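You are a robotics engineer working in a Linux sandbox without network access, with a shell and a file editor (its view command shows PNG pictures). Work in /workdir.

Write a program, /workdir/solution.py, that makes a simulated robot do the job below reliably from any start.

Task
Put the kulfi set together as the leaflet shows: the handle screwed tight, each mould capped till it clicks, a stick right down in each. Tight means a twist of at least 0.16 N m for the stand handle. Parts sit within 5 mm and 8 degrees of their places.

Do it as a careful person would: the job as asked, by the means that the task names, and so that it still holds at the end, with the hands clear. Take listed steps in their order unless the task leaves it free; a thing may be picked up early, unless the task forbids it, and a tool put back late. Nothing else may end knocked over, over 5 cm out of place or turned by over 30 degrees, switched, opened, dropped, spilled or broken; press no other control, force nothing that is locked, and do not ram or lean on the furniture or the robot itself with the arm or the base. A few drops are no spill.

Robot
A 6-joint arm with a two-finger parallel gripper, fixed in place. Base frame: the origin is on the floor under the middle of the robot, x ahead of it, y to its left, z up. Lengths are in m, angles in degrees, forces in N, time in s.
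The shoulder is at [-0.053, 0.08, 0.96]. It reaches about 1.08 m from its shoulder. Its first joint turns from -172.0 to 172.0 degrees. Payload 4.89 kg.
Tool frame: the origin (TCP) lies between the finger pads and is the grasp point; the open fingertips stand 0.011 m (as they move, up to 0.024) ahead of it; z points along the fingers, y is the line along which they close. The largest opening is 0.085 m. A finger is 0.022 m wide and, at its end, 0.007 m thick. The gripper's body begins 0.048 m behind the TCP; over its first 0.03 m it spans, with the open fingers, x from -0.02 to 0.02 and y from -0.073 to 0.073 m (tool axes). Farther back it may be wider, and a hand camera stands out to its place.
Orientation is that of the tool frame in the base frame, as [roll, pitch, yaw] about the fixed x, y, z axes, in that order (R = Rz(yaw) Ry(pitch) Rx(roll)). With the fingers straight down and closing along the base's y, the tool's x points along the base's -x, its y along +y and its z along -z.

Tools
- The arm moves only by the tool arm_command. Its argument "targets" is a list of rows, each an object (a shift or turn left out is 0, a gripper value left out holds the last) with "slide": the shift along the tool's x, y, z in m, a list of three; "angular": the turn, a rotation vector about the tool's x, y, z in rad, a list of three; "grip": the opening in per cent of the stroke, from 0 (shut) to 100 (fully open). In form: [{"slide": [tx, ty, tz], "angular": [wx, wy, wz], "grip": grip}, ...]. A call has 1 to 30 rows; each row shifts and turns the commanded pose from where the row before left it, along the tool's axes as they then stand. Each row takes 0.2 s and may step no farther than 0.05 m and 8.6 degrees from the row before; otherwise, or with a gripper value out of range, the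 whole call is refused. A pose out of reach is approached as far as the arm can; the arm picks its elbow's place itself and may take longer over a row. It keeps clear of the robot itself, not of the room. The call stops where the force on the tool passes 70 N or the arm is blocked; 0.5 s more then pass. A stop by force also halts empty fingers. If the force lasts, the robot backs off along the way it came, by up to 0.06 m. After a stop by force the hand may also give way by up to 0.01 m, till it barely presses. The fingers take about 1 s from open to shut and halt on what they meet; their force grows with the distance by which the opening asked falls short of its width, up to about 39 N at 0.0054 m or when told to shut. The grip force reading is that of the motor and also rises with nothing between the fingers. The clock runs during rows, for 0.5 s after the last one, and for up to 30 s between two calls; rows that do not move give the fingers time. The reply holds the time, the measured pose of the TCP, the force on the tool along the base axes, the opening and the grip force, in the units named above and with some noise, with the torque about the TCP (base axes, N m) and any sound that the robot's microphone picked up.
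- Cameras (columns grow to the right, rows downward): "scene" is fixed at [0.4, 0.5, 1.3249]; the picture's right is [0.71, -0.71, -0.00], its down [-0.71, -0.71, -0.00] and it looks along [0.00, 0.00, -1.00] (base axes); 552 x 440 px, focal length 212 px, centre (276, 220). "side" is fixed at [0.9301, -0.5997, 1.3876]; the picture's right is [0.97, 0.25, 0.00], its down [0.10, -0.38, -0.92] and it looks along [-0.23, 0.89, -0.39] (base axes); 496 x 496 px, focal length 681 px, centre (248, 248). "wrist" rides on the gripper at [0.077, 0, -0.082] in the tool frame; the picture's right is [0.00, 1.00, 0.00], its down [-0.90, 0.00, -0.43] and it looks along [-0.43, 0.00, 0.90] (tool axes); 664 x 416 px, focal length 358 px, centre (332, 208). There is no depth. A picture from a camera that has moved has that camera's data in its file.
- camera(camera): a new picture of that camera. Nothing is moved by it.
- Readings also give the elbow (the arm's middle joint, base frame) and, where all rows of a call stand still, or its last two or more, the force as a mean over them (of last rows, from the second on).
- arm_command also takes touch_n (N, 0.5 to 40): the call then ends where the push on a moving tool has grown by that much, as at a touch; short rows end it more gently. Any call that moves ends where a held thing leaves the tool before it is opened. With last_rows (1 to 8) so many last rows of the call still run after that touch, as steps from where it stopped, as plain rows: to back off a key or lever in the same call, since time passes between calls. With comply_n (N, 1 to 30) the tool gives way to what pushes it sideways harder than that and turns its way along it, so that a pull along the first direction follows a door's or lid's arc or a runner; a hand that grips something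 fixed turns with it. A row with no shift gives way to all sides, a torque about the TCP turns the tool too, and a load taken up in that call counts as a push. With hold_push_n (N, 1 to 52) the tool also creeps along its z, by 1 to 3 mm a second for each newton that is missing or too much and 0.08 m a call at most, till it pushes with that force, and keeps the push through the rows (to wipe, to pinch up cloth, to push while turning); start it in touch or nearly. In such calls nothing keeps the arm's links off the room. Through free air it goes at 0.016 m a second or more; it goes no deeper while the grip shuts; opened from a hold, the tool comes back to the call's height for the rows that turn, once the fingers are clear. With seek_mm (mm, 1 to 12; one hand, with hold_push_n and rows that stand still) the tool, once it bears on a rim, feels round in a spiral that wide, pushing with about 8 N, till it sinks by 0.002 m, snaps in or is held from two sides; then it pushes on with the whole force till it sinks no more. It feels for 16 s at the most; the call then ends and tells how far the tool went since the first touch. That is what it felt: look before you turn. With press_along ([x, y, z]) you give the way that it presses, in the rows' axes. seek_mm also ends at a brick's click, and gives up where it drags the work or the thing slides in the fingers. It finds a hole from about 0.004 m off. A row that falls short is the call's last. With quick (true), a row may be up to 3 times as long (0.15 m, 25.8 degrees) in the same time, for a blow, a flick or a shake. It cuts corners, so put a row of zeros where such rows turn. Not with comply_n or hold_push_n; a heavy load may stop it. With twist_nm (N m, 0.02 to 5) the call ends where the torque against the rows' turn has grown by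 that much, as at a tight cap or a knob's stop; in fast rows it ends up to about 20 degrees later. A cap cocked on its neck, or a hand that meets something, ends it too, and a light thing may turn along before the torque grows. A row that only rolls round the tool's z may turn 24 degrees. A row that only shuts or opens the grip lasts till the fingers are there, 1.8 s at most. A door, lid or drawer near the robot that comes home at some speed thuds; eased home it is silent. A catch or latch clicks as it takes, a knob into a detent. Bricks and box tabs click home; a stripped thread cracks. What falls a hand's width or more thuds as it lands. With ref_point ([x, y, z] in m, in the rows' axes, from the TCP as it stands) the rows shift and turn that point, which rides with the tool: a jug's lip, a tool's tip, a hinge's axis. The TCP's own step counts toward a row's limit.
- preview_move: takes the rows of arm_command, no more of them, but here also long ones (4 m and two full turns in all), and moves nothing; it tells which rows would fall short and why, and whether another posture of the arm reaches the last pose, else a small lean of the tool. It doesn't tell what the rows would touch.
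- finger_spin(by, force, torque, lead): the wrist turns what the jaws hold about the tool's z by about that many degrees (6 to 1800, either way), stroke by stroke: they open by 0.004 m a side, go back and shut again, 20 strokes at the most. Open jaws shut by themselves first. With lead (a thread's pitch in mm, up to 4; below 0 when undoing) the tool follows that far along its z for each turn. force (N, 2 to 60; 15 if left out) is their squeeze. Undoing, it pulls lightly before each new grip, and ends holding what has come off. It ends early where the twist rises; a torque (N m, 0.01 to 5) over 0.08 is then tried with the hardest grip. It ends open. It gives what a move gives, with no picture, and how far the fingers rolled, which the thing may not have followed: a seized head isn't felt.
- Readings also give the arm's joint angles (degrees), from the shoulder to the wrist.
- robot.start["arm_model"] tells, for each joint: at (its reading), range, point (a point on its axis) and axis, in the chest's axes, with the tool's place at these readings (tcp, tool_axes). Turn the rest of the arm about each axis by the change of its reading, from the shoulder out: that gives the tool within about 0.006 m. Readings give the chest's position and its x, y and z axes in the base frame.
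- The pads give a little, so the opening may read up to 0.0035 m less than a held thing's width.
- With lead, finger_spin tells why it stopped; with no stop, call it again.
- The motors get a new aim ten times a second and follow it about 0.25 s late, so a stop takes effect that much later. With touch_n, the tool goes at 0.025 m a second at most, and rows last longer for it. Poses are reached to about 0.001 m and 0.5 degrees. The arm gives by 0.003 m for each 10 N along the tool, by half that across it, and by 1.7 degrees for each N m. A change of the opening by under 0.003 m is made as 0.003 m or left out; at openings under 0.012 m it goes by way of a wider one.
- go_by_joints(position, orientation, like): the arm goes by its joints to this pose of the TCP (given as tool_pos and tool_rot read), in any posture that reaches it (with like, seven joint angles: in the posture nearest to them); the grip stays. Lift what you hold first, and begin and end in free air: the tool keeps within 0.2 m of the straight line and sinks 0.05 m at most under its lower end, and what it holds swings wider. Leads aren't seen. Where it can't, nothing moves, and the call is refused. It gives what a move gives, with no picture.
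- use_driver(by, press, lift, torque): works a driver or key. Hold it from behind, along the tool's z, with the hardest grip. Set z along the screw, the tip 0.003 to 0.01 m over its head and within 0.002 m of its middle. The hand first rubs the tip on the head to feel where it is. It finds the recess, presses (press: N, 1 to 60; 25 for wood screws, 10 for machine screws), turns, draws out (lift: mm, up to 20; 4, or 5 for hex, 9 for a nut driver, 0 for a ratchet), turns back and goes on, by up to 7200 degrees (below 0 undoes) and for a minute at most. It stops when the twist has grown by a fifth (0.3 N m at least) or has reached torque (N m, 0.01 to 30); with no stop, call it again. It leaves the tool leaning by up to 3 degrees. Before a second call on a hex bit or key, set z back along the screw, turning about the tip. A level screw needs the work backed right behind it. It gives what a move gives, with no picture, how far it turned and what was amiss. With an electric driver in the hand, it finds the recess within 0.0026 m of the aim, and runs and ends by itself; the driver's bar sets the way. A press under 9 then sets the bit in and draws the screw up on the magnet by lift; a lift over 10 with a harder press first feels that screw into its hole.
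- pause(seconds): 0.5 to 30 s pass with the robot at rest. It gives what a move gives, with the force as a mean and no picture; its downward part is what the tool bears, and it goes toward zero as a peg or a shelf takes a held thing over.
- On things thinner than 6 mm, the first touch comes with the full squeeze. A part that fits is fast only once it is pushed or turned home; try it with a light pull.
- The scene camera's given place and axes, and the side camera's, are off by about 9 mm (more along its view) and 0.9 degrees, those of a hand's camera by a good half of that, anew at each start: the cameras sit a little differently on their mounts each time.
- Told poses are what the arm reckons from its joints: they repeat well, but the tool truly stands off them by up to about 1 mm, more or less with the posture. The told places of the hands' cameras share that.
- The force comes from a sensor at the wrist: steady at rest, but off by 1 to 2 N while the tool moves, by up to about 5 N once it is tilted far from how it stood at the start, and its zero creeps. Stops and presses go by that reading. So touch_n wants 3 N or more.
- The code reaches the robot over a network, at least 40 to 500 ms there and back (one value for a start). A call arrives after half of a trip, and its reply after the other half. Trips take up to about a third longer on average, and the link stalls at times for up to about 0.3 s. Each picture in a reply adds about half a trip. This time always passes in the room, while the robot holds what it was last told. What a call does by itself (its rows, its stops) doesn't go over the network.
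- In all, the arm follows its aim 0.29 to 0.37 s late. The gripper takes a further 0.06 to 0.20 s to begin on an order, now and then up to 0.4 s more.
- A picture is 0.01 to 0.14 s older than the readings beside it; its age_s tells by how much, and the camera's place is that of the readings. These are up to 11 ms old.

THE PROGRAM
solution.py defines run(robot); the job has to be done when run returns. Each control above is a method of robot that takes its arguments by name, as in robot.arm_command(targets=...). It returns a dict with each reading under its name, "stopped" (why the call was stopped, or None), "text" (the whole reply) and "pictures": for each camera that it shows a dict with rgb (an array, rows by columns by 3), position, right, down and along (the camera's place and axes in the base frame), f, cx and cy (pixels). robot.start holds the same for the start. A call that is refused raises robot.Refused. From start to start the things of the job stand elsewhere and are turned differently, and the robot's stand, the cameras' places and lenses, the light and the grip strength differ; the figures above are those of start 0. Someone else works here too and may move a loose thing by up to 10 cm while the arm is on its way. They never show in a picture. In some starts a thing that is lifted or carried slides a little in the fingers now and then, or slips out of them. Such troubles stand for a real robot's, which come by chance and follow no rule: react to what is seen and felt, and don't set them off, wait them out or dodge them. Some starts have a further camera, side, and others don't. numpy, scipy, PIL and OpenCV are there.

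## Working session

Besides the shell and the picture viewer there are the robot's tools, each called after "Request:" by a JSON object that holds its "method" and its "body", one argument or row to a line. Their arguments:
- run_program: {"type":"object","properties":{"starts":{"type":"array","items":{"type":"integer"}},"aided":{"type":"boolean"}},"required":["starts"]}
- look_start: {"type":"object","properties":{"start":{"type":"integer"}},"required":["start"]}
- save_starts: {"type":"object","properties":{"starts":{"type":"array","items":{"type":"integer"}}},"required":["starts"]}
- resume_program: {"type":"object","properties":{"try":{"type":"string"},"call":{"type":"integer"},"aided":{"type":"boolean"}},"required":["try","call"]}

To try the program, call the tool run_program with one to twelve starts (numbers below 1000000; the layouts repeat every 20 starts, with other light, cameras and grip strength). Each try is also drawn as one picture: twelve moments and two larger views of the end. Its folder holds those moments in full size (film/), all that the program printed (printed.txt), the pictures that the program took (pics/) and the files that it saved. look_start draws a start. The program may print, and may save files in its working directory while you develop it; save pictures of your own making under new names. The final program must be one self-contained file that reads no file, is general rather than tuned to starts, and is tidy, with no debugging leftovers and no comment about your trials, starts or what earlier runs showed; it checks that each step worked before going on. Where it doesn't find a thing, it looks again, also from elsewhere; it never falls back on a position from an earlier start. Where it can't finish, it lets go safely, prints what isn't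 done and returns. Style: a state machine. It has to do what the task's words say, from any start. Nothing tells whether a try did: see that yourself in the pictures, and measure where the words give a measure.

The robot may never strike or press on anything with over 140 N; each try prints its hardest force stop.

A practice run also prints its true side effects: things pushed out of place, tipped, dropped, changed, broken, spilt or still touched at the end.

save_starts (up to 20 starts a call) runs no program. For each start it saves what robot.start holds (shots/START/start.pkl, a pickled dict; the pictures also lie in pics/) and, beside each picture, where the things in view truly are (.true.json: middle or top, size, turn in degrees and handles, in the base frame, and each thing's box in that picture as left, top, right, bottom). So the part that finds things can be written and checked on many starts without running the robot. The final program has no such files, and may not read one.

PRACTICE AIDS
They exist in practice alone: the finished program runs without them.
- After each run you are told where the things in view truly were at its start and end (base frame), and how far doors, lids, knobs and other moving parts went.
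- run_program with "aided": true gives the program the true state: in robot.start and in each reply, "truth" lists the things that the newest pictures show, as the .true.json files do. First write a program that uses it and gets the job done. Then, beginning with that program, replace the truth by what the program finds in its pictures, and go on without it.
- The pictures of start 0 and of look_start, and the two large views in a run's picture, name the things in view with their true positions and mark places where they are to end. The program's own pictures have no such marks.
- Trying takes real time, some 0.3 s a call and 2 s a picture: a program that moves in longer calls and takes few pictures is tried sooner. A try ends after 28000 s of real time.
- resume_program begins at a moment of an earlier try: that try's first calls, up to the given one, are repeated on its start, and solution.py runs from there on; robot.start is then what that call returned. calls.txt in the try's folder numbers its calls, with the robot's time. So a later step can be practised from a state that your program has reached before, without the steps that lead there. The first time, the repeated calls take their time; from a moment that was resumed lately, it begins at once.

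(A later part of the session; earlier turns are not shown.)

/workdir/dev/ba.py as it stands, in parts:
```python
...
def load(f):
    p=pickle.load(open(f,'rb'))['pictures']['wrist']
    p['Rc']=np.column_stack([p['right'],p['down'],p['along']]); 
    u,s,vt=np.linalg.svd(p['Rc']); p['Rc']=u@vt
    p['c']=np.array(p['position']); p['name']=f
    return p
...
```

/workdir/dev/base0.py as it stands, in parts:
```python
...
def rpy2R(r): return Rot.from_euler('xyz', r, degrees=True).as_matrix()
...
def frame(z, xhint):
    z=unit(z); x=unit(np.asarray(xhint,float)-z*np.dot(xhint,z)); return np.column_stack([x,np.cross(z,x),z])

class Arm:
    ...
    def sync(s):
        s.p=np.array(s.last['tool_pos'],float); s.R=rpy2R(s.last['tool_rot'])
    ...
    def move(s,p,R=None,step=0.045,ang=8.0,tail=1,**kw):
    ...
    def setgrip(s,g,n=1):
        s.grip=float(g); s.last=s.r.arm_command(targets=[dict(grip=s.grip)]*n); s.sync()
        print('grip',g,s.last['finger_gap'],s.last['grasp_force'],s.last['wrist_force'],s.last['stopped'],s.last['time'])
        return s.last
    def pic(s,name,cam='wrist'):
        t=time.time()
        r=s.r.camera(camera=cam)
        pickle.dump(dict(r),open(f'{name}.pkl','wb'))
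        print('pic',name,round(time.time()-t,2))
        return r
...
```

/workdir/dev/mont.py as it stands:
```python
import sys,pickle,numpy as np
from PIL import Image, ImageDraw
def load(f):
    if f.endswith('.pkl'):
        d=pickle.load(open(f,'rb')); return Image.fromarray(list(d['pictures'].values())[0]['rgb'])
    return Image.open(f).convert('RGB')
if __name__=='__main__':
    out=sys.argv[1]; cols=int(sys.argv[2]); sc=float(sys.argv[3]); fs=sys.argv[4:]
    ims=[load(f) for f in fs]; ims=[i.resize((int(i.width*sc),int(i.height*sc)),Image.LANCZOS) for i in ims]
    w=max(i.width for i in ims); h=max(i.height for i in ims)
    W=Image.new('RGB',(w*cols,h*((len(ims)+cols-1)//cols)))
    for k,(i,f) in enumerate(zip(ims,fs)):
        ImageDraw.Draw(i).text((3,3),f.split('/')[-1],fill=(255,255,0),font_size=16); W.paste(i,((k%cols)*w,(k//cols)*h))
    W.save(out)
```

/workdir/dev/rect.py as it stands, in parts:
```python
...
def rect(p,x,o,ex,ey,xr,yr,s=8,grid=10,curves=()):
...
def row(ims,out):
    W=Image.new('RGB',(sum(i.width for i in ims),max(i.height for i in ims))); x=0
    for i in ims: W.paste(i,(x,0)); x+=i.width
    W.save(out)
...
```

View /workdir/v/a.png

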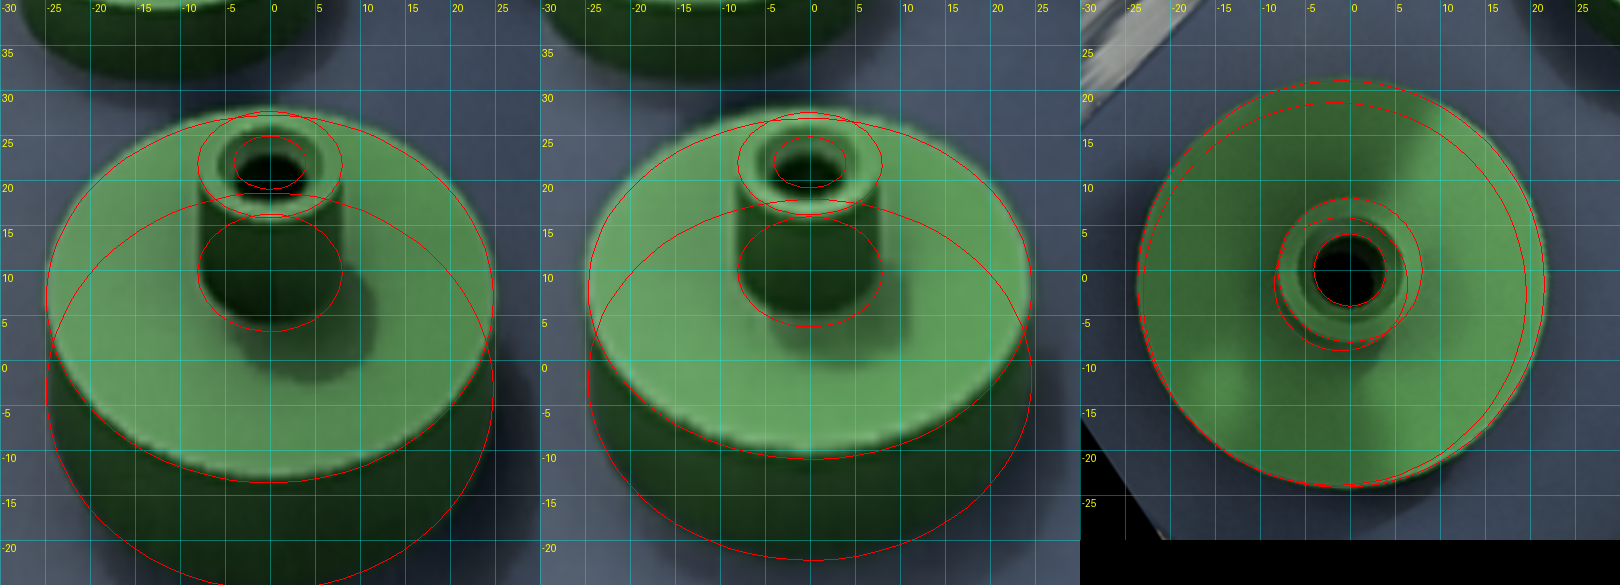

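View /workdir/v/b.png

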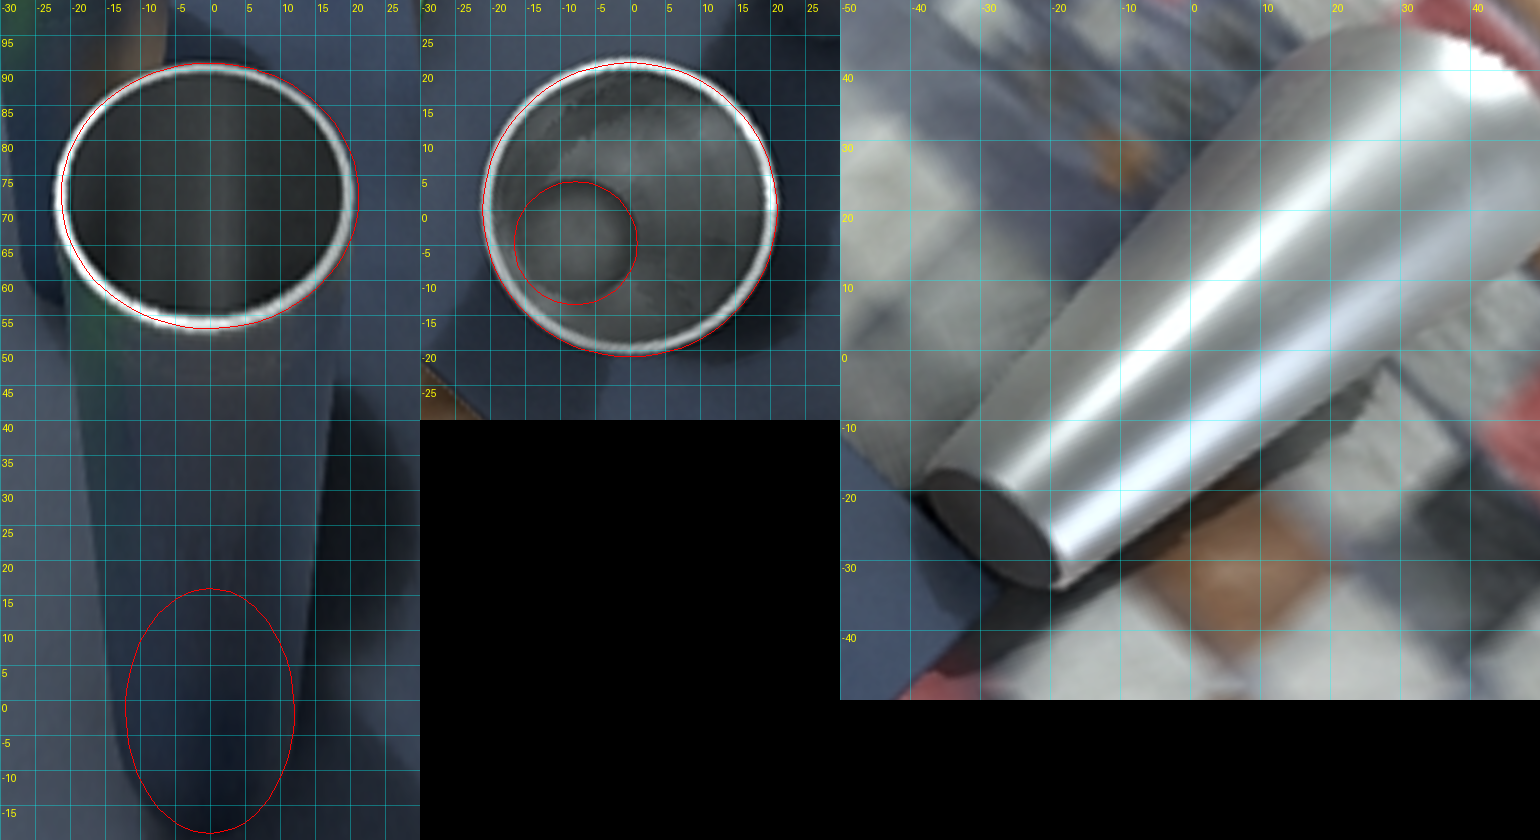

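View /workdir/v/c.png

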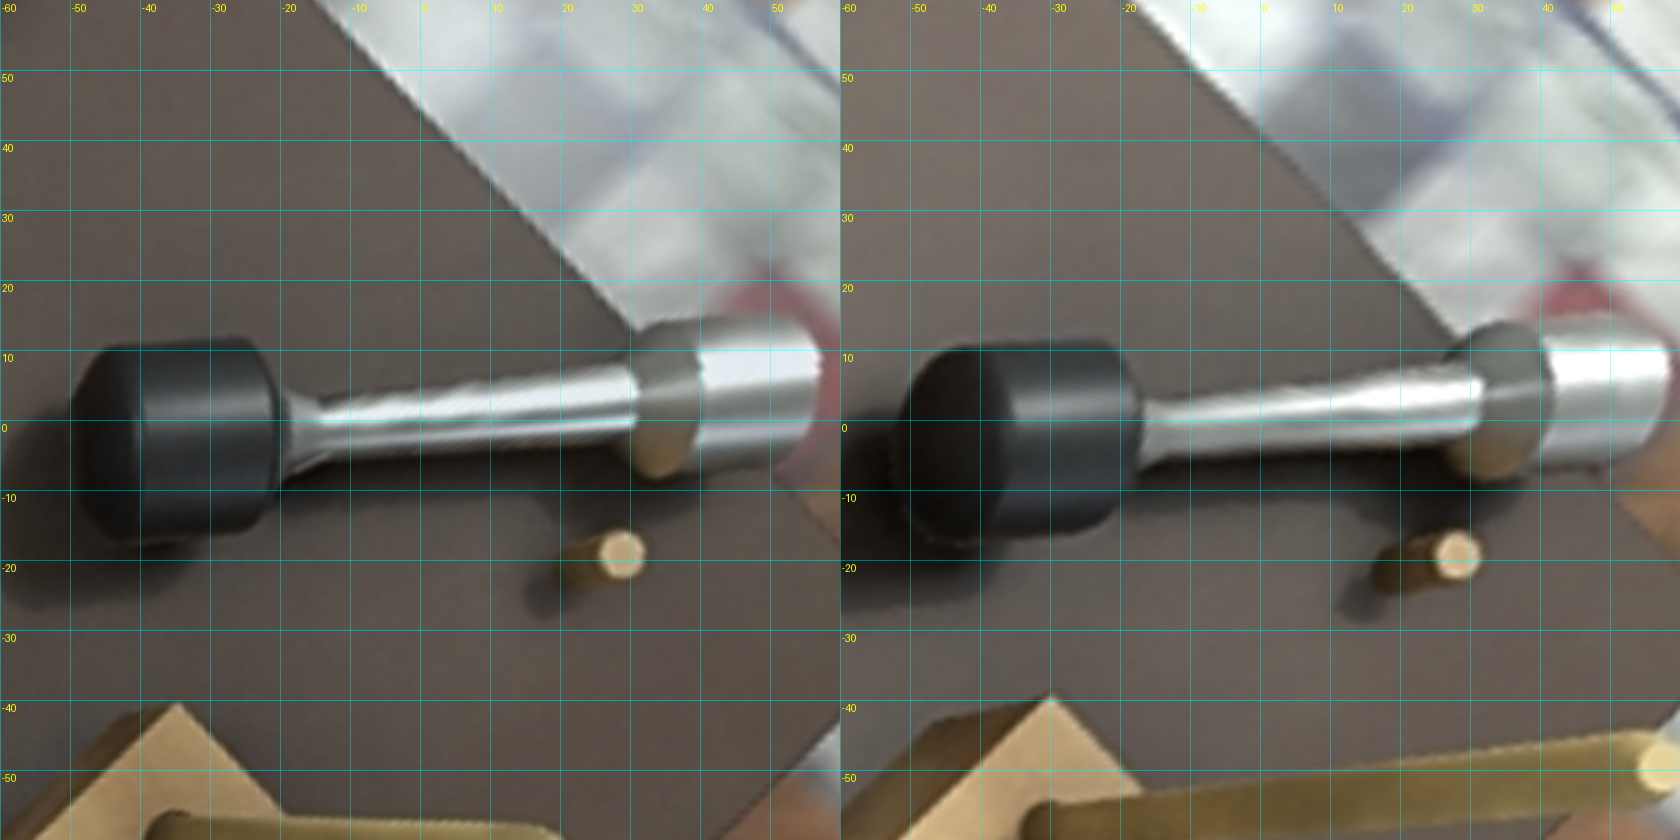

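```bash
cd /workdir/dev && cat > e3.py <<'EOF'
def run(robot):
    a=Arm(robot)
    def st(tag,r):
        print(tag,r['tool_pos'],r['tool_rot'],r['wrist_force'],r['moment'],r['finger_gap'],r['grasp_force'],r['time'],r['stopped'])
    R=frame([0,0,-1],[-.7,-.7,0]); p=np.array([0.5,0.4,1.0])
    a.move(p,R,tail=0); print('want',p,Rot.from_matrix(R).as_euler('xyz',degrees=True))
    for i in range(4): st('zero',robot.arm_command(targets=[{}]))
    st('pause',robot.pause(seconds=2))
    for i in range(3): st('x.5',robot.arm_command(targets=[dict(slide=[0,0,0.0005])]))
    for i in range(3): st('y.3',robot.arm_command(targets=[dict(slide=[0.0003,0,0])]))
    for i in range(3): st('rot',robot.arm_command(targets=[dict(angular=[0.002,0,0])]))
    a.last=robot.pause(seconds=0.5); a.sync()
    for k in range(3):
        q=p+[0.05*k,0.02,0.03*k]
        for i in range(4): a.move(q,R,tail=0)
    a.move(p,R)
    for g in (100,80,60,50,40,30,20,12,8,4,0):
        a.setgrip(g); a.pic('g%03d'%g)
    # gripper shape from the fixed cameras
    a.move([0.75,-0.15,1.15],frame([0,0,-1],[-0.97,-0.25,0]))
    for g in (100,50,10):
        a.setgrip(g); a.pic('sideA%03d'%g,'side')
    a.move([0.75,-0.15,1.15],frame([0,0,-1],[0.25,-0.97,0]))
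    for g in (100,50,10):
        a.setgrip(g); a.pic('sideB%03d'%g,'side')
EOF
cat base0.py e3.py > ../solution.py
```

```text
(no output)
```

Request:
{"method": "run_program", "body": {
  "starts": [0]
}}

```text
start 0: the program ran to its end; ended at 66 s after 65 calls; force stops 0; side effects: none; picture: runs/004_start0/film.png
truly, at the start (base frame, m): kulfi stand middle [0.582, 0.657, 0.796], turned 31.0 degrees; mould plate middle [0.22, 0.87, 0.784], turned 56.0 degrees; kulfi mould middle [0.706, 0.271, 0.805], turned -44.0 degrees; bamboo stick middle [0.305, 0.684, 0.83], turned -46.0 degrees; kulfi mould middle [0.756, 0.323, 0.805], turned -44.0 degrees; bamboo stick middle [0.334, 0.712, 0.83], turned -46.0 degrees; kulfi mould middle [0.824, 0.371, 0.805], turned -160.0 degrees; bamboo stick middle [0.363, 0.74, 0.83], turned -46.0 degrees; kulfi mould middle [0.759, 0.22, 0.805], turned -44.0 degrees; bamboo stick middle [0.332, 0.657, 0.83], turned -46.0 degrees; kulfi mould middle [0.816, 0.249, 0.805], turned 42.0 degrees; bamboo stick middle [0.361, 0.685, 0.83], turned -46.0 degrees; kulfi mould middle [0.935, 0.358, 0.776], turned 139.0 degrees; bamboo stick middle [0.389, 0.712, 0.83], turned -46.0 degrees; stand handle middle [0.403, 0.8, 0.781], turned 5.0 degrees; mould cap middle [0.599, 0.374, 0.779], turned -44.0 degrees
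truly, at the end (base frame, m): kulfi stand middle [0.582, 0.657, 0.796], turned 31.0 degrees; mould plate middle [0.22, 0.87, 0.784], turned 56.0 degrees; kulfi mould middle [0.706, 0.271, 0.805], turned -44.0 degrees; bamboo stick middle [0.305, 0.684, 0.83], turned -46.0 degrees; kulfi mould middle [0.756, 0.323, 0.805], turned -44.0 degrees; bamboo stick middle [0.334, 0.712, 0.83], turned -46.0 degrees; kulfi mould middle [0.824, 0.371, 0.805], turned -160.0 degrees; bamboo stick middle [0.363, 0.74, 0.83], turned -46.0 degrees; kulfi mould middle [0.759, 0.22, 0.805], turned -44.0 degrees; bamboo stick middle [0.332, 0.657, 0.83], turned -46.0 degrees; kulfi mould middle [0.816, 0.249, 0.805], turned 42.0 degrees; bamboo stick middle [0.361, 0.685, 0.83], turned -46.0 degrees; kulfi mould middle [0.935, 0.358, 0.776], turned 139.0 degrees; bamboo stick middle [0.389, 0.712, 0.83], turned -46.0 degrees; stand handle middle [0.403, 0.8, 0.781], turned 5.0 degrees; mould cap middle [0.599, 0.374, 0.779], turned -44.0 degrees
 [0.55 0.42 1.03] err [ 0.9 -0.  -0.2] 0.17 None F [-0.7, 0.0, 0.1] t 22.8 q [28.5, 20.5, 0.0, 82.2, 102.8, 89.9, -16.6] [] 0.62
move [0.55 0.42 1.03] err [-0.7  0.2 -0.4] 0.22 None F [-0.1, 0.0, 0.1] t 23.7 q [28.6, 20.3, 0.0, 82.5, 103.0, 90.0, -16.5] [] 0.63
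move [0.55 0.42 1.03] err [ 0.9  0.1 -0.3] 0.32 None F [-0.5, -0.1, -0.2] t 24.8 q [28.6, 20.8, 0.0, 81.8, 102.2, 90.1, -16.5] [] 0.55
move [0.55 0.42 1.03] err [-1.   0.1  0.7] 0.45 None F [0.0, 0.1, -0.1] t 25.7 q [28.6, 20.3, 0.0, 82.4, 102.9, 89.9, -16.0] [] 0.44
move [0.6  0.42 1.06] err [ 0.4 -0.5 -0.7] 0.17 None F [-0.5, 0.1, 0.0] t 26.8 q [26.5, 25.2, 0.0, 71.2, 96.5, 89.9, -18.6] [] 0.52
move [0.6  0.42 1.06] err [-0.3  0.5  0.6] 0.32 None F [-0.6, 0.1, 0.4] t 27.7 q [26.7, 25.4, 0.0, 70.5, 95.6, 90.1, -18.5] [] 0.44
move [0.6  0.42 1.06] err [ 0.3 -0.5 -0.4] 0.22 None F [-0.6, 0.3, 0.1] t 28.6 q [26.5, 25.1, 0.0, 71.2, 96.5, 89.9, -18.6] [] 0.44
move [0.6  0.42 1.06] err [-0.3  0.2  0.7] 0.22 None F [-0.3, -0.1, 0.3] t 29.5 q [26.6, 25.1, 0.0, 71.1, 96.4, 89.9, -18.5] [] 0.59
move [0.5 0.4 1. ] err [-0.1  0.3  0.1] 0.5 None F [-0.3, 0.2, 0.4] t 31.0 q [29.3, 15.0, 0.0, 94.0, 108.8, 90.1, -15.3] [] 0.72
grip 100 0.0851 0.0 [-0.5, 0.4, 0.3] None 31.9
pic g100 0.52
grip 80 0.0683 0.2 [-0.4, 0.3, 0.3] None 33.4
pic g080 0.44
grip 60 0.0512 0.1 [-0.4, 0.3, 0.4] None 35.3
pic g060 0.52
grip 50 0.0423 0.1 [-0.4, 0.3, 0.5] None 36.8
pic g050 0.43
grip 40 0.0344 0.1 [-0.6, 0.1, 0.6] None 38.3
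pic g040 0.43
grip 30 0.0252 0.0 [-0.3, 0.5, 0.4] None 39.8
pic g030 0.41
grip 20 0.0171 0.0 [-0.4, 0.3, 0.5] None 41.3
pic g020 0.49
grip 12 0.0104 0.0 [-0.3, 0.3, 0.6] None 42.6
pic g012 0.45
grip 8 0.0067 0.0 [-0.5, 0.5, 0.5] None 44.4
pic g008 0.47
grip 4 0.0036 0.0 [-0.4, 0.4, 0.4] None 46.1
pic g004 0.49
grip 0 0.0 31.5 [-0.4, 0.4, 0.5] None 47.8
pic g000 0.62
move [ 0.75 -0.15  1.15] err [ 1.5  1.2 -0.5] 0.36 None F [-0.1, 0.7, 0.3] t 51.7 q [-23.1, 29.1, 0.0, 52.1, 81.3, 89.9, -37.9] [] 2.8
grip 100 0.0851 0.1 [-0.3, 0.5, 0.3] None 53.8
pic sideA100 0.61
grip 50 0.0423 0.1 [-0.1, 0.5, 0.4] None 55.5
pic sideA050 0.46
grip 10 0.0092 0.1 [-0.2, 0.4, 0.5] None 57.2
pic sideA010 0.47
move [ 0.75 -0.15  1.15] err [ 0.3 -0.1 -0.7] 0.5 None F [-0.3, 0.4, 0.4] t 60.7 q [-23.1, 29.1, 0.0, 52.2, 81.2, 90.2, -127.2] [] 1.61
grip 100 0.0848 0.0 [0.0, 0.5, 0.0] None 62.8
pic sideB100 0.48
grip 50 0.0428 0.1 [-0.1, 0.3, 0.2] None 64.5
pic sideB050 0.49
grip 10 0.0092 0.1 [-0.3, 0.5, 0.1] None 66.2
pic sideB010 0.55
```

```bash
cd /workdir/runs/004_start0; grep -v ^pic printed.txt | cut -c1-170; python3 ../../dev/mont.py ../../v/a.png 3 1.1 sideA*.pkl sideB*.pkl;  python3 ../../dev/mont.py ../../v/b.png 3 0.8 g100.pkl g060.pkl g040.pkl g020.pkl g008.pkl g000.pkl
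```

```text
move [0.5 0.4 1. ] err [ 0.1 -0.6 -0.5] 0.25 None F [-0.3, 0.4, 0.1] t 2.0 q [29.2, 14.8, 0.0, 94.5, 109.4, 89.8, -16.0] [] 1.21
want [0.5 0.4 1. ] [-180.    0. -135.]
zero [0.4998, 0.3997, 0.9997] [180.0, 0.2, -134.9] [-0.2, 0.3, -0.3] [-0.05, -0.01, 0.01] 0.0851 0.0 3.0 None
zero [0.4998, 0.3997, 0.9996] [180.0, 0.2, -134.9] [-0.1, 0.4, -0.1] [-0.06, 0.01, 0.0] 0.0851 0.1 3.9 None
zero [0.4998, 0.3997, 0.9996] [180.0, 0.2, -134.9] [0.1, 0.3, -0.3] [-0.05, 0.03, 0.0] 0.0851 0.1 4.8 None
zero [0.4998, 0.3997, 0.9997] [180.0, 0.2, -134.9] [-0.1, 0.0, 0.0] [0.0, -0.01, 0.01] 0.0851 0.1 5.7 None
pause [0.4998, 0.3997, 0.9997] [180.0, 0.2, -134.9] [-0.1, 0.2, 0.0] [-0.04, 0.0, 0.0] 0.0851 0.0 8.3 None
x.5 [0.4998, 0.3997, 0.9996] [180.0, 0.2, -134.9] [-0.1, 0.4, -0.1] [-0.06, 0.01, 0.0] 0.0851 0.0 9.2 None
x.5 [0.4994, 0.3999, 0.9986] [180.0, 0.2, -134.9] [-0.1, 0.2, 0.1] [-0.03, 0.0, 0.0] 0.0851 0.1 10.1 None
x.5 [0.4995, 0.3999, 0.9987] [180.0, 0.2, -134.9] [-0.2, 0.1, 0.2] [-0.02, -0.02, -0.01] 0.0851 0.1 11.0 None
y.3 [0.4995, 0.3999, 0.9986] [180.0, 0.2, -134.9] [0.0, 0.3, 0.0] [-0.05, 0.01, 0.0] 0.0851 0.1 11.9 None
y.3 [0.4995, 0.3999, 0.9987] [180.0, 0.2, -134.9] [0.1, 0.2, 0.0] [-0.03, 0.03, 0.0] 0.0851 0.0 12.8 None
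y.3 [0.4995, 0.3999, 0.9986] [180.0, 0.2, -134.9] [0.1, 0.2, 0.3] [-0.03, 0.02, 0.0] 0.0851 0.2 13.7 None
rot [0.4995, 0.3999, 0.9986] [180.0, 0.2, -134.9] [0.0, 0.3, 0.2] [-0.05, 0.02, 0.0] 0.0851 0.0 14.7 None
rot [0.4995, 0.3999, 0.9987] [180.0, 0.2, -134.9] [0.1, 0.1, 0.0] [-0.01, 0.02, 0.0] 0.0851 0.1 15.7 None
rot [0.4996, 0.3998, 0.9986] [-179.8, 0.2, -134.9] [-0.3, -0.3, 0.2] [0.02, -0.06, 0.0] 0.0851 0.0 16.8 None
move [0.5  0.42 1.  ] err [-0.3 -0.5  0. ] 0.41 None F [-0.2, -0.3, 0.2] t 18.9 q [30.9, 16.7, 0.0, 91.8, 108.2, 90.1, -14.1] [] 0.45
move [0.5  0.42 1.  ] err [ 0.3  0.3 -0.3] 0.22 None F [-0.3, -0.2, 0.5] t 19.8 q [30.9, 16.6, 0.0, 92.1, 108.9, 89.9, -14.2] [] 0.46
move [0.5  0.42 1.  ] err [ 0.2 -0.  -0.3] 0.45 None F [0.4, 0.1, 0.1] t 20.7 q [30.9, 16.6, 0.0, 92.1, 108.9, 89.9, -13.7] [] 0.49
move [0.5  0.42 1.  ] err [-0.6 -0.6  0.6] 0.32 None F [0.1, -0.2, 0.3] t 21.6 q [31.0, 16.7, 0.0, 91.7, 108.1, 90.1, -14.2] [] 0.48
move [0.55 0.42 1.03] err [ 0.9 -0.  -0.2] 0.17 None F [-0.7, 0.0, 0.1] t 22.8 q [28.5, 20.5, 0.0, 82.2, 102.8, 89.9, -16.6] [] 0.62
move [0.55 0.42 1.03] err [-0.7  0.2 -0.4] 0.22 None F [-0.1, 0.0, 0.1] t 23.7 q [28.6, 20.3, 0.0, 82.5, 103.0, 90.0, -16.5] [] 0.63
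move [0.55 0.42 1.03] err [ 0.9  0.1 -0.3] 0.32 None F [-0.5, -0.1, -0.2] t 24.8 q [28.6, 20.8, 0.0, 81.8, 102.2, 90.1, -16.5] [] 0.55
move [0.55 0.42 1.03] err [-1.   0.1  0.7] 0.45 None F [0.0, 0.1, -0.1] t 25.7 q [28.6, 20.3, 0.0, 82.4, 102.9, 89.9, -16.0] [] 0.44
move [0.6  0.42 1.06] err [ 0.4 -0.5 -0.7] 0.17 None F [-0.5, 0.1, 0.0] t 26.8 q [26.5, 25.2, 0.0, 71.2, 96.5, 89.9, -18.6] [] 0.52
move [0.6  0.42 1.06] err [-0.3  0.5  0.6] 0.32 None F [-0.6, 0.1, 0.4] t 27.7 q [26.7, 25.4, 0.0, 70.5, 95.6, 90.1, -18.5] [] 0.44
move [0.6  0.42 1.06] err [ 0.3 -0.5 -0.4] 0.22 None F [-0.6, 0.3, 0.1] t 28.6 q [26.5, 25.1, 0.0, 71.2, 96.5, 89.9, -18.6] [] 0.44
move [0.6  0.42 1.06] err [-0.3  0.2  0.7] 0.22 None F [-0.3, -0.1, 0.3] t 29.5 q [26.6, 25.1, 0.0, 71.1, 96.4, 89.9, -18.5] [] 0.59
move [0.5 0.4 1. ] err [-0.1  0.3  0.1] 0.5 None F [-0.3, 0.2, 0.4] t 31.0 q [29.3, 15.0, 0.0, 94.0, 108.8, 90.1, -15.3] [] 0.72
grip 100 0.0851 0.0 [-0.5, 0.4, 0.3] None 31.9
grip 80 0.0683 0.2 [-0.4, 0.3, 0.3] None 33.4
grip 60 0.0512 0.1 [-0.4, 0.3, 0.4] None 35.3
grip 50 0.0423 0.1 [-0.4, 0.3, 0.5] None 36.8
grip 40 0.0344 0.1 [-0.6, 0.1, 0.6] None 38.3
grip 30 0.0252 0.0 [-0.3, 0.5, 0.4] None 39.8
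grip 20 0.0171 0.0 [-0.4, 0.3, 0.5] None 41.3
grip 12 0.0104 0.0 [-0.3, 0.3, 0.6] None 42.6
grip 8 0.0067 0.0 [-0.5, 0.5, 0.5] None 44.4
grip 4 0.0036 0.0 [-0.4, 0.4, 0.4] None 46.1
grip 0 0.0 31.5 [-0.4, 0.4, 0.5] None 47.8
move [ 0.75 -0.15  1.15] err [ 1.5  1.2 -0.5] 0.36 None F [-0.1, 0.7, 0.3] t 51.7 q [-23.1, 29.1, 0.0, 52.1, 81.3, 89.9, -37.9] [] 2.8
grip 100 0.0851 0.1 [-0.3, 0.5, 0.3] None 53.8
grip 50 0.0423 0.1 [-0.1, 0.5, 0.4] None 55.5
grip 10 0.0092 0.1 [-0.2, 0.4, 0.5] None 57.2
move [ 0.75 -0.15  1.15] err [ 0.3 -0.1 -0.7] 0.5 None F [-0.3, 0.4, 0.4] t 60.7 q [-23.1, 29.1, 0.0, 52.2, 81.2, 90.2, -127.2] [] 1.61
grip 100 0.0848 0.0 [0.0, 0.5, 0.0] None 62.8
grip 50 0.0428 0.1 [-0.1, 0.3, 0.2] None 64.5
grip 10 0.0092 0.1 [-0.3, 0.5, 0.1] None 66.2
```

View /workdir/v/a.png

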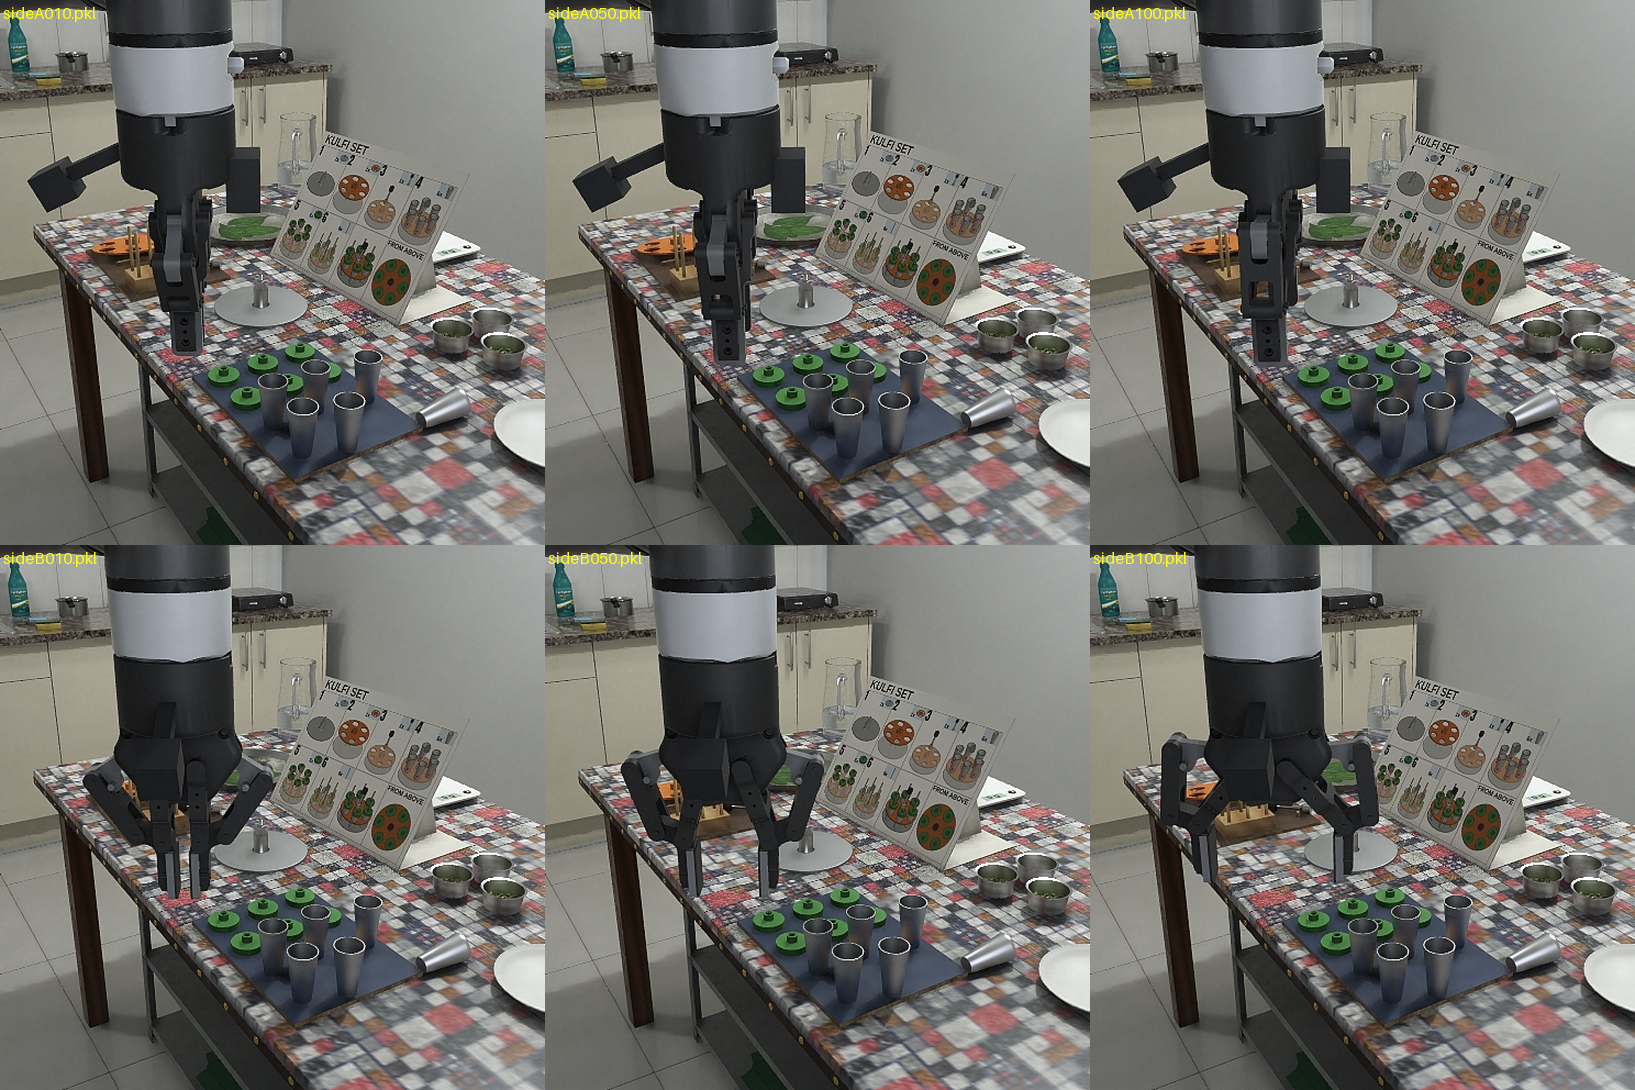

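View /workdir/v/b.png

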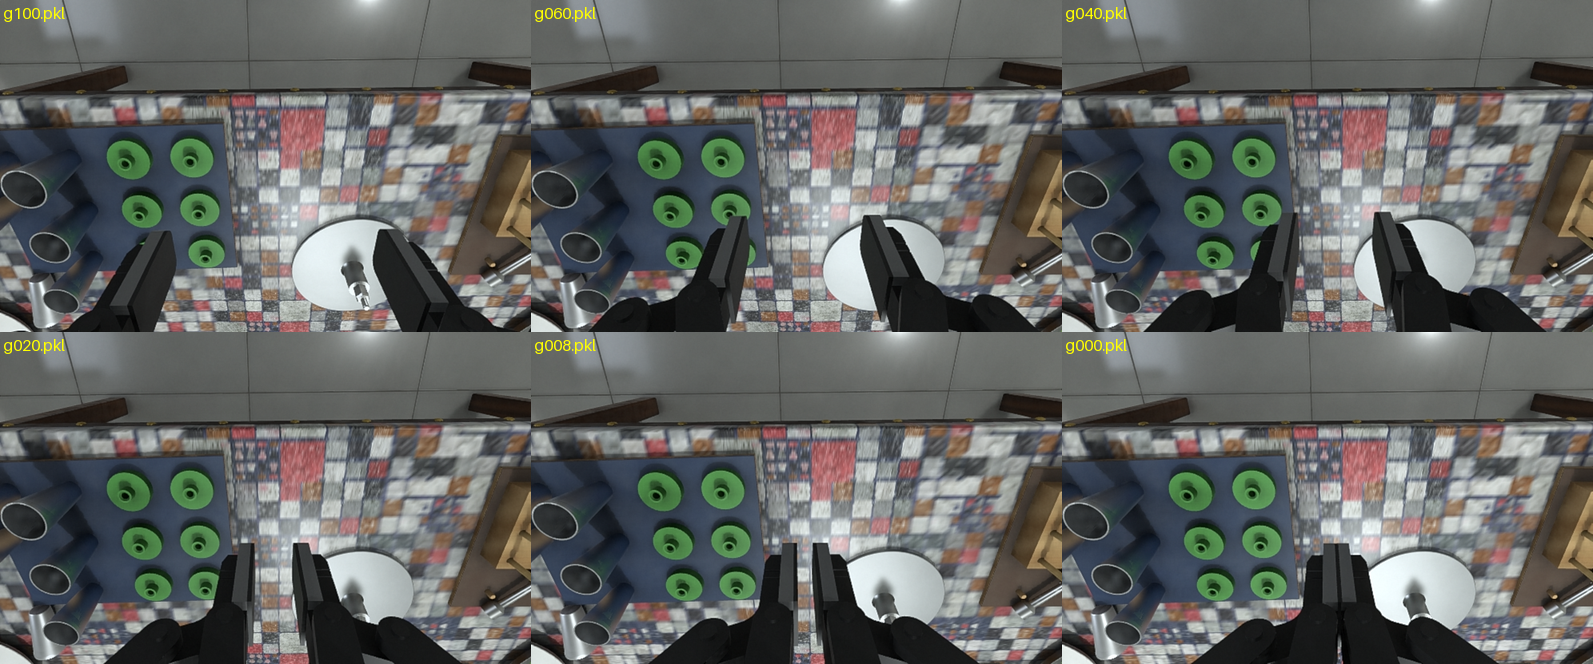

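```bash
cd /workdir/dev && cat > e4.py <<'EOF'
def run(robot):
    a=Arm(robot); rng=np.random.default_rng(0)
    def go(p,R,tag,step=0.045,tail=1,**kw):
        rows=a.rows(p,R,step)+[dict(grip=a.grip)]*tail
        r=robot.arm_command(targets=rows,**kw)
        a.p=np.array(p); a.R=R
        m=np.array(r['tool_pos']); Rm=rpy2R(r['tool_rot'])
        print(tag,len(rows),'err',np.round((m-p)*1000,1),np.round(np.degrees(Rot.from_matrix(Rm@R.T).as_rotvec()),2),r['time'],r['stopped'])
    R=frame([0,0,-1],[-.7,-.7,0]); p=np.array([0.5,0.4,1.0])
    go(p,R,'first')
    for k in range(6):
        go(p+rng.uniform(-.08,.08,3),Rot.from_euler('z',rng.uniform(-50,50),degrees=True).as_matrix()@R,'big')
    for k in range(6):
        go(a.p+[0,0,0.02*(-1)**k],a.R,'z20')
    for k in range(6):
        go(a.p+[0,0,0.02*(-1)**k],a.R,'z20slow',step=0.002)
    for k in range(6):
        go(a.p+[0,0,0.003*(-1)**k],a.R,'z3')
    for k in range(8):
        go(a.p+[0.0003,0,0],a.R,'x.3')
    for k in range(8):
        go(a.p+[0,0,-0.0003],a.R,'z.3')
    for k in range(6):
        go(a.p+[0.002*(-1)**k,0,0],a.R,'x2')
    for k in range(4):
        go(a.p+[0,0,0.02*(-1)**k],a.R,'z20touch',touch_n=4)
    for k in range(4):
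        go(a.p+[0,0,0.02*(-1)**k],a.R,'z20tail',tail=5)
EOF
cat base0.py e4.py > ../solution.py
cat > m3.py <<'EOF'
from rect import *
import pickle
def ld(f):
    p=pickle.load(open(f,'rb'))['pictures']['side']; p['Rc']=np.column_stack([p['right'],p['down'],p['along']]); p['c']=np.array(p['position']); return p
x=np.zeros(7); D='../runs/004_start0/'
o=np.array([0.75,-0.15,1.15]); ex=np.array([-0.97,-0.25,0])
row([rect(ld(D+'sideA050.pkl'),x,o,-ex,[0,0,1],(-120,80),(-40,200),s=3,grid=20),rect(ld(D+'sideB050.pkl'),x,o,-ex,[0,0,1],(-90,90),(-40,200),s=3,grid=20),rect(ld(D+'sideB010.pkl'),x,o,-ex,[0,0,1],(-90,90),(-40,200),s=3,grid=20)],'../v/a.png')
EOF
python3 m3.py
```

```text
(no output)
```

Request:
{"method": "run_program", "body": {
  "starts": [0]
}}

```text
start 0: the program ran to its end; ended at 86 s after 55 calls; force stops 0; side effects: none; picture: runs/005_start0/film.png
truly, at the start (base frame, m): kulfi stand middle [0.582, 0.657, 0.796], turned 31.0 degrees; mould plate middle [0.22, 0.87, 0.784], turned 56.0 degrees; kulfi mould middle [0.706, 0.271, 0.805], turned -44.0 degrees; bamboo stick middle [0.305, 0.684, 0.83], turned -46.0 degrees; kulfi mould middle [0.756, 0.323, 0.805], turned -44.0 degrees; bamboo stick middle [0.334, 0.712, 0.83], turned -46.0 degrees; kulfi mould middle [0.824, 0.371, 0.805], turned -160.0 degrees; bamboo stick middle [0.363, 0.74, 0.83], turned -46.0 degrees; kulfi mould middle [0.759, 0.22, 0.805], turned -44.0 degrees; bamboo stick middle [0.332, 0.657, 0.83], turned -46.0 degrees; kulfi mould middle [0.816, 0.249, 0.805], turned 42.0 degrees; bamboo stick middle [0.361, 0.685, 0.83], turned -46.0 degrees; kulfi mould middle [0.935, 0.358, 0.776], turned 139.0 degrees; bamboo stick middle [0.389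, 0.712, 0.83], turned -46.0 degrees; stand handle middle [0.403, 0.8, 0.781], turned 5.0 degrees; mould cap middle [0.599, 0.374, 0.779], turned -44.0 degrees
truly, at the end (base frame, m): kulfi stand middle [0.582, 0.657, 0.796], turned 31.0 degrees; mould plate middle [0.22, 0.87, 0.784], turned 56.0 degrees; kulfi mould middle [0.706, 0.271, 0.805], turned -44.0 degrees; bamboo stick middle [0.305, 0.684, 0.83], turned -46.0 degrees; kulfi mould middle [0.756, 0.323, 0.805], turned -44.0 degrees; bamboo stick middle [0.334, 0.712, 0.83], turned -46.0 degrees; kulfi mould middle [0.824, 0.371, 0.805], turned -160.0 degrees; bamboo stick middle [0.363, 0.74, 0.83], turned -46.0 degrees; kulfi mould middle [0.759, 0.22, 0.805], turned -44.0 degrees; bamboo stick middle [0.332, 0.657, 0.83], turned -46.0 degrees; kulfi mould middle [0.816, 0.249, 0.805], turned 42.0 degrees; bamboo stick middle [0.361, 0.685, 0.83], turned -46.0 degrees; kulfi mould middle [0.935, 0.358, 0.776], turned 139.0 degrees; bamboo stick middle [0.389, 0.712, 0.83], turned -46.0 degrees; stand handle middle [0.403, 0.8, 0.781], turned 5.0 degrees; mould cap middle [0.599, 0.374, 0.779], turned -44.0 degrees
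4 -0.02] 20.7 None
z20 2 err [-0.1  0.   0.1] [-0.09  0.05 -0.02] 21.8 None
z20slow 12 err [-0.3  0.2 -0.1] [-0.04  0.14 -0.02] 24.9 None
z20slow 12 err [-0.   0.4  0.2] [-0.09  0.05 -0.02] 28.0 None
z20slow 12 err [-0.2  0.1 -0.4] [-0.04  0.14 -0.02] 31.1 None
z20slow 12 err [-0.   0.   0.3] [-0.09  0.05 -0.02] 34.2 None
z20slow 12 err [-0.6  0.2 -0.3] [-0.04  0.14 -0.02] 37.3 None
z20slow 12 err [-0.3  0.1  0.5] [-0.09  0.05 -0.02] 40.4 None
z3 2 err [-0.5  0.2 -0.4] [-0.04  0.14 -0.02] 41.5 None
z3 2 err [-0.6  0.2  0.4] [-0.09  0.05 -0.02] 42.6 None
z3 2 err [-0.4  0.2 -0.3] [-0.04  0.14 -0.02] 43.7 None
z3 2 err [-0.5  0.1  0.3] [-0.09  0.05 -0.02] 44.9 None
z3 2 err [-0.5  0.2 -0.4] [-0.04  0.14 -0.02] 46.1 None
z3 2 err [-0.2  0.4 -0.4] [-0.09  0.05 -0.02] 47.2 None
x.3 2 err [ 0.1 -0.4 -0.5] [-0.04  0.14 -0.02] 48.3 None
x.3 2 err [ 0.5  0.3 -0.5] [-0.04  0.14 -0.02] 49.4 None
x.3 2 err [ 0.2  0.3 -0.4] [-0.09  0.05 -0.02] 50.5 None
x.3 2 err [-0.1  0.3 -0.4] [-0.09  0.05 -0.02] 51.6 None
x.3 2 err [ 0.4 -0.4 -0.5] [-0.04  0.14 -0.02] 52.7 None
x.3 2 err [ 0.7  0.3 -0.4] [-0.04  0.14 -0.02] 53.8 None
x.3 2 err [ 0.4  0.3 -0.4] [-0.04  0.14 -0.02] 54.9 None
x.3 2 err [ 0.1  0.3 -0.4] [-0.04  0.14 -0.02] 56.0 None
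z.3 2 err [ 0.1  0.3 -0.1] [-0.04  0.14 -0.02] 57.2 None
z.3 2 err [0.1 0.3 0.2] [-0.04  0.14 -0.02] 58.3 None
z.3 2 err [0.1 0.3 0.5] [-0.04  0.14 -0.02] 59.4 None
z.3 2 err [ 0.1  0.2 -0.2] [-0.04  0.14 -0.02] 60.5 None
z.3 2 err [0.1 0.2 0.1] [-0.04  0.14 -0.02] 61.6 None
z.3 2 err [0.1 0.2 0.4] [-0.04  0.14 -0.02] 62.7 None
z.3 2 err [ 0.1  0.4 -0.2] [-0.04  0.14 -0.02] 63.8 None
z.3 2 err [0.1 0.4 0.2] [-0.04  0.14 -0.02] 64.9 None
x2 2 err [ 0.2 -0.4 -0.1] [-0.04  0.14 -0.02] 66.1 None
x2 2 err [ 0.9 -0.3  0.1] [-0.09  0.05 -0.02] 67.3 None
x2 2 err [ 0.3 -0.2  0. ] [-0.04  0.14 -0.02] 68.4 None
x2 2 err [ 0.8 -0.3  0.3] [-0.09  0.05 -0.02] 69.5 None
x2 2 err [ 0.2 -0.4  0.1] [-0.04  0.14 -0.02] 70.6 None
x2 2 err [ 1.  -0.4  0.2] [-0.09  0.05 -0.02] 71.8 None
z20touch 2 err [ 0.3  0.2 -0.4] [-0.04  0.14 -0.02] 73.5 None
z20touch 2 err [0.3 0.3 0.4] [-0.09  0.05 -0.02] 75.2 None
z20touch 2 err [ 0.2  0.  -0.3] [-0.04  0.14 -0.02] 76.9 None
z20touch 2 err [0.4 0.4 0. ] [-0.09  0.05 -0.02] 78.6 None
z20tail 6 err [ 0.2  0.2 -0.4] [-0.04  0.14 -0.02] 80.5 None
z20tail 6 err [ 0.4  0.4 -0.4] [-0.09  0.05 -0.02] 82.4 None
z20tail 6 err [ 0.3  0.5 -0.3] [-0.04  0.14 -0.02] 84.3 None
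z20tail 6 err [0.6 0.3 0.1] [-0.09  0.05 -0.02] 86.2 None
```

```bash
cd /workdir/runs/005_start0; cat printed.txt | cut -c1-170
```

```text
first 7 err [ 0.1 -0.6 -0.5] [ 0.21 -0.07  0.1 ] 2.1 None
big 8 err [ 0.1  0.5 -0.1] [0.11 0.19 0.15] 4.4 None
big 10 err [-0.4 -0.1  0.6] [-0.06  0.13 -0.05] 7.1 None
big 11 err [-0.3  0.1 -0.2] [-0.02 -0.2  -0.07] 10.0 None
big 5 err [ 0.  -0.3  0.4] [-0.1  -0.02  0.03] 11.7 None
big 5 err [-0.4 -0.2 -0.4] [ 0.14 -0.02  0.03] 13.4 None
big 5 err [-0.  -0.2  0.2] [0.   0.   0.08] 15.1 None
z20 2 err [-0.2 -0.3 -0.2] [-0.04  0.14 -0.02] 16.2 None
z20 2 err [-0.1  0.   0. ] [-0.09  0.05 -0.02] 17.3 None
z20 2 err [-0.2 -0.2 -0.2] [-0.04  0.14 -0.02] 18.4 None
z20 2 err [-0.1  0.1  0.3] [-0.09  0.05 -0.02] 19.6 None
z20 2 err [-0.3 -0.3 -0.1] [-0.04  0.14 -0.02] 20.7 None
z20 2 err [-0.1  0.   0.1] [-0.09  0.05 -0.02] 21.8 None
z20slow 12 err [-0.3  0.2 -0.1] [-0.04  0.14 -0.02] 24.9 None
z20slow 12 err [-0.   0.4  0.2] [-0.09  0.05 -0.02] 28.0 None
z20slow 12 err [-0.2  0.1 -0.4] [-0.04  0.14 -0.02] 31.1 None
z20slow 12 err [-0.   0.   0.3] [-0.09  0.05 -0.02] 34.2 None
z20slow 12 err [-0.6  0.2 -0.3] [-0.04  0.14 -0.02] 37.3 None
z20slow 12 err [-0.3  0.1  0.5] [-0.09  0.05 -0.02] 40.4 None
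z3 2 err [-0.5  0.2 -0.4] [-0.04  0.14 -0.02] 41.5 None
z3 2 err [-0.6  0.2  0.4] [-0.09  0.05 -0.02] 42.6 None
z3 2 err [-0.4  0.2 -0.3] [-0.04  0.14 -0.02] 43.7 None
z3 2 err [-0.5  0.1  0.3] [-0.09  0.05 -0.02] 44.9 None
z3 2 err [-0.5  0.2 -0.4] [-0.04  0.14 -0.02] 46.1 None
z3 2 err [-0.2  0.4 -0.4] [-0.09  0.05 -0.02] 47.2 None
x.3 2 err [ 0.1 -0.4 -0.5] [-0.04  0.14 -0.02] 48.3 None
x.3 2 err [ 0.5  0.3 -0.5] [-0.04  0.14 -0.02] 49.4 None
x.3 2 err [ 0.2  0.3 -0.4] [-0.09  0.05 -0.02] 50.5 None
x.3 2 err [-0.1  0.3 -0.4] [-0.09  0.05 -0.02] 51.6 None
x.3 2 err [ 0.4 -0.4 -0.5] [-0.04  0.14 -0.02] 52.7 None
x.3 2 err [ 0.7  0.3 -0.4] [-0.04  0.14 -0.02] 53.8 None
x.3 2 err [ 0.4  0.3 -0.4] [-0.04  0.14 -0.02] 54.9 None
x.3 2 err [ 0.1  0.3 -0.4] [-0.04  0.14 -0.02] 56.0 None
z.3 2 err [ 0.1  0.3 -0.1] [-0.04  0.14 -0.02] 57.2 None
z.3 2 err [0.1 0.3 0.2] [-0.04  0.14 -0.02] 58.3 None
z.3 2 err [0.1 0.3 0.5] [-0.04  0.14 -0.02] 59.4 None
z.3 2 err [ 0.1  0.2 -0.2] [-0.04  0.14 -0.02] 60.5 None
z.3 2 err [0.1 0.2 0.1] [-0.04  0.14 -0.02] 61.6 None
z.3 2 err [0.1 0.2 0.4] [-0.04  0.14 -0.02] 62.7 None
z.3 2 err [ 0.1  0.4 -0.2] [-0.04  0.14 -0.02] 63.8 None
z.3 2 err [0.1 0.4 0.2] [-0.04  0.14 -0.02] 64.9 None
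x2 2 err [ 0.2 -0.4 -0.1] [-0.04  0.14 -0.02] 66.1 None
x2 2 err [ 0.9 -0.3  0.1] [-0.09  0.05 -0.02] 67.3 None
x2 2 err [ 0.3 -0.2  0. ] [-0.04  0.14 -0.02] 68.4 None
x2 2 err [ 0.8 -0.3  0.3] [-0.09  0.05 -0.02] 69.5 None
x2 2 err [ 0.2 -0.4  0.1] [-0.04  0.14 -0.02] 70.6 None
x2 2 err [ 1.  -0.4  0.2] [-0.09  0.05 -0.02] 71.8 None
z20touch 2 err [ 0.3  0.2 -0.4] [-0.04  0.14 -0.02] 73.5 None
z20touch 2 err [0.3 0.3 0.4] [-0.09  0.05 -0.02] 75.2 None
z20touch 2 err [ 0.2  0.  -0.3] [-0.04  0.14 -0.02] 76.9 None
z20touch 2 err [0.4 0.4 0. ] [-0.09  0.05 -0.02] 78.6 None
z20tail 6 err [ 0.2  0.2 -0.4] [-0.04  0.14 -0.02] 80.5 None
z20tail 6 err [ 0.4  0.4 -0.4] [-0.09  0.05 -0.02] 82.4 None
z20tail 6 err [ 0.3  0.5 -0.3] [-0.04  0.14 -0.02] 84.3 None
z20tail 6 err [0.6 0.3 0.1] [-0.09  0.05 -0.02] 86.2 None
```

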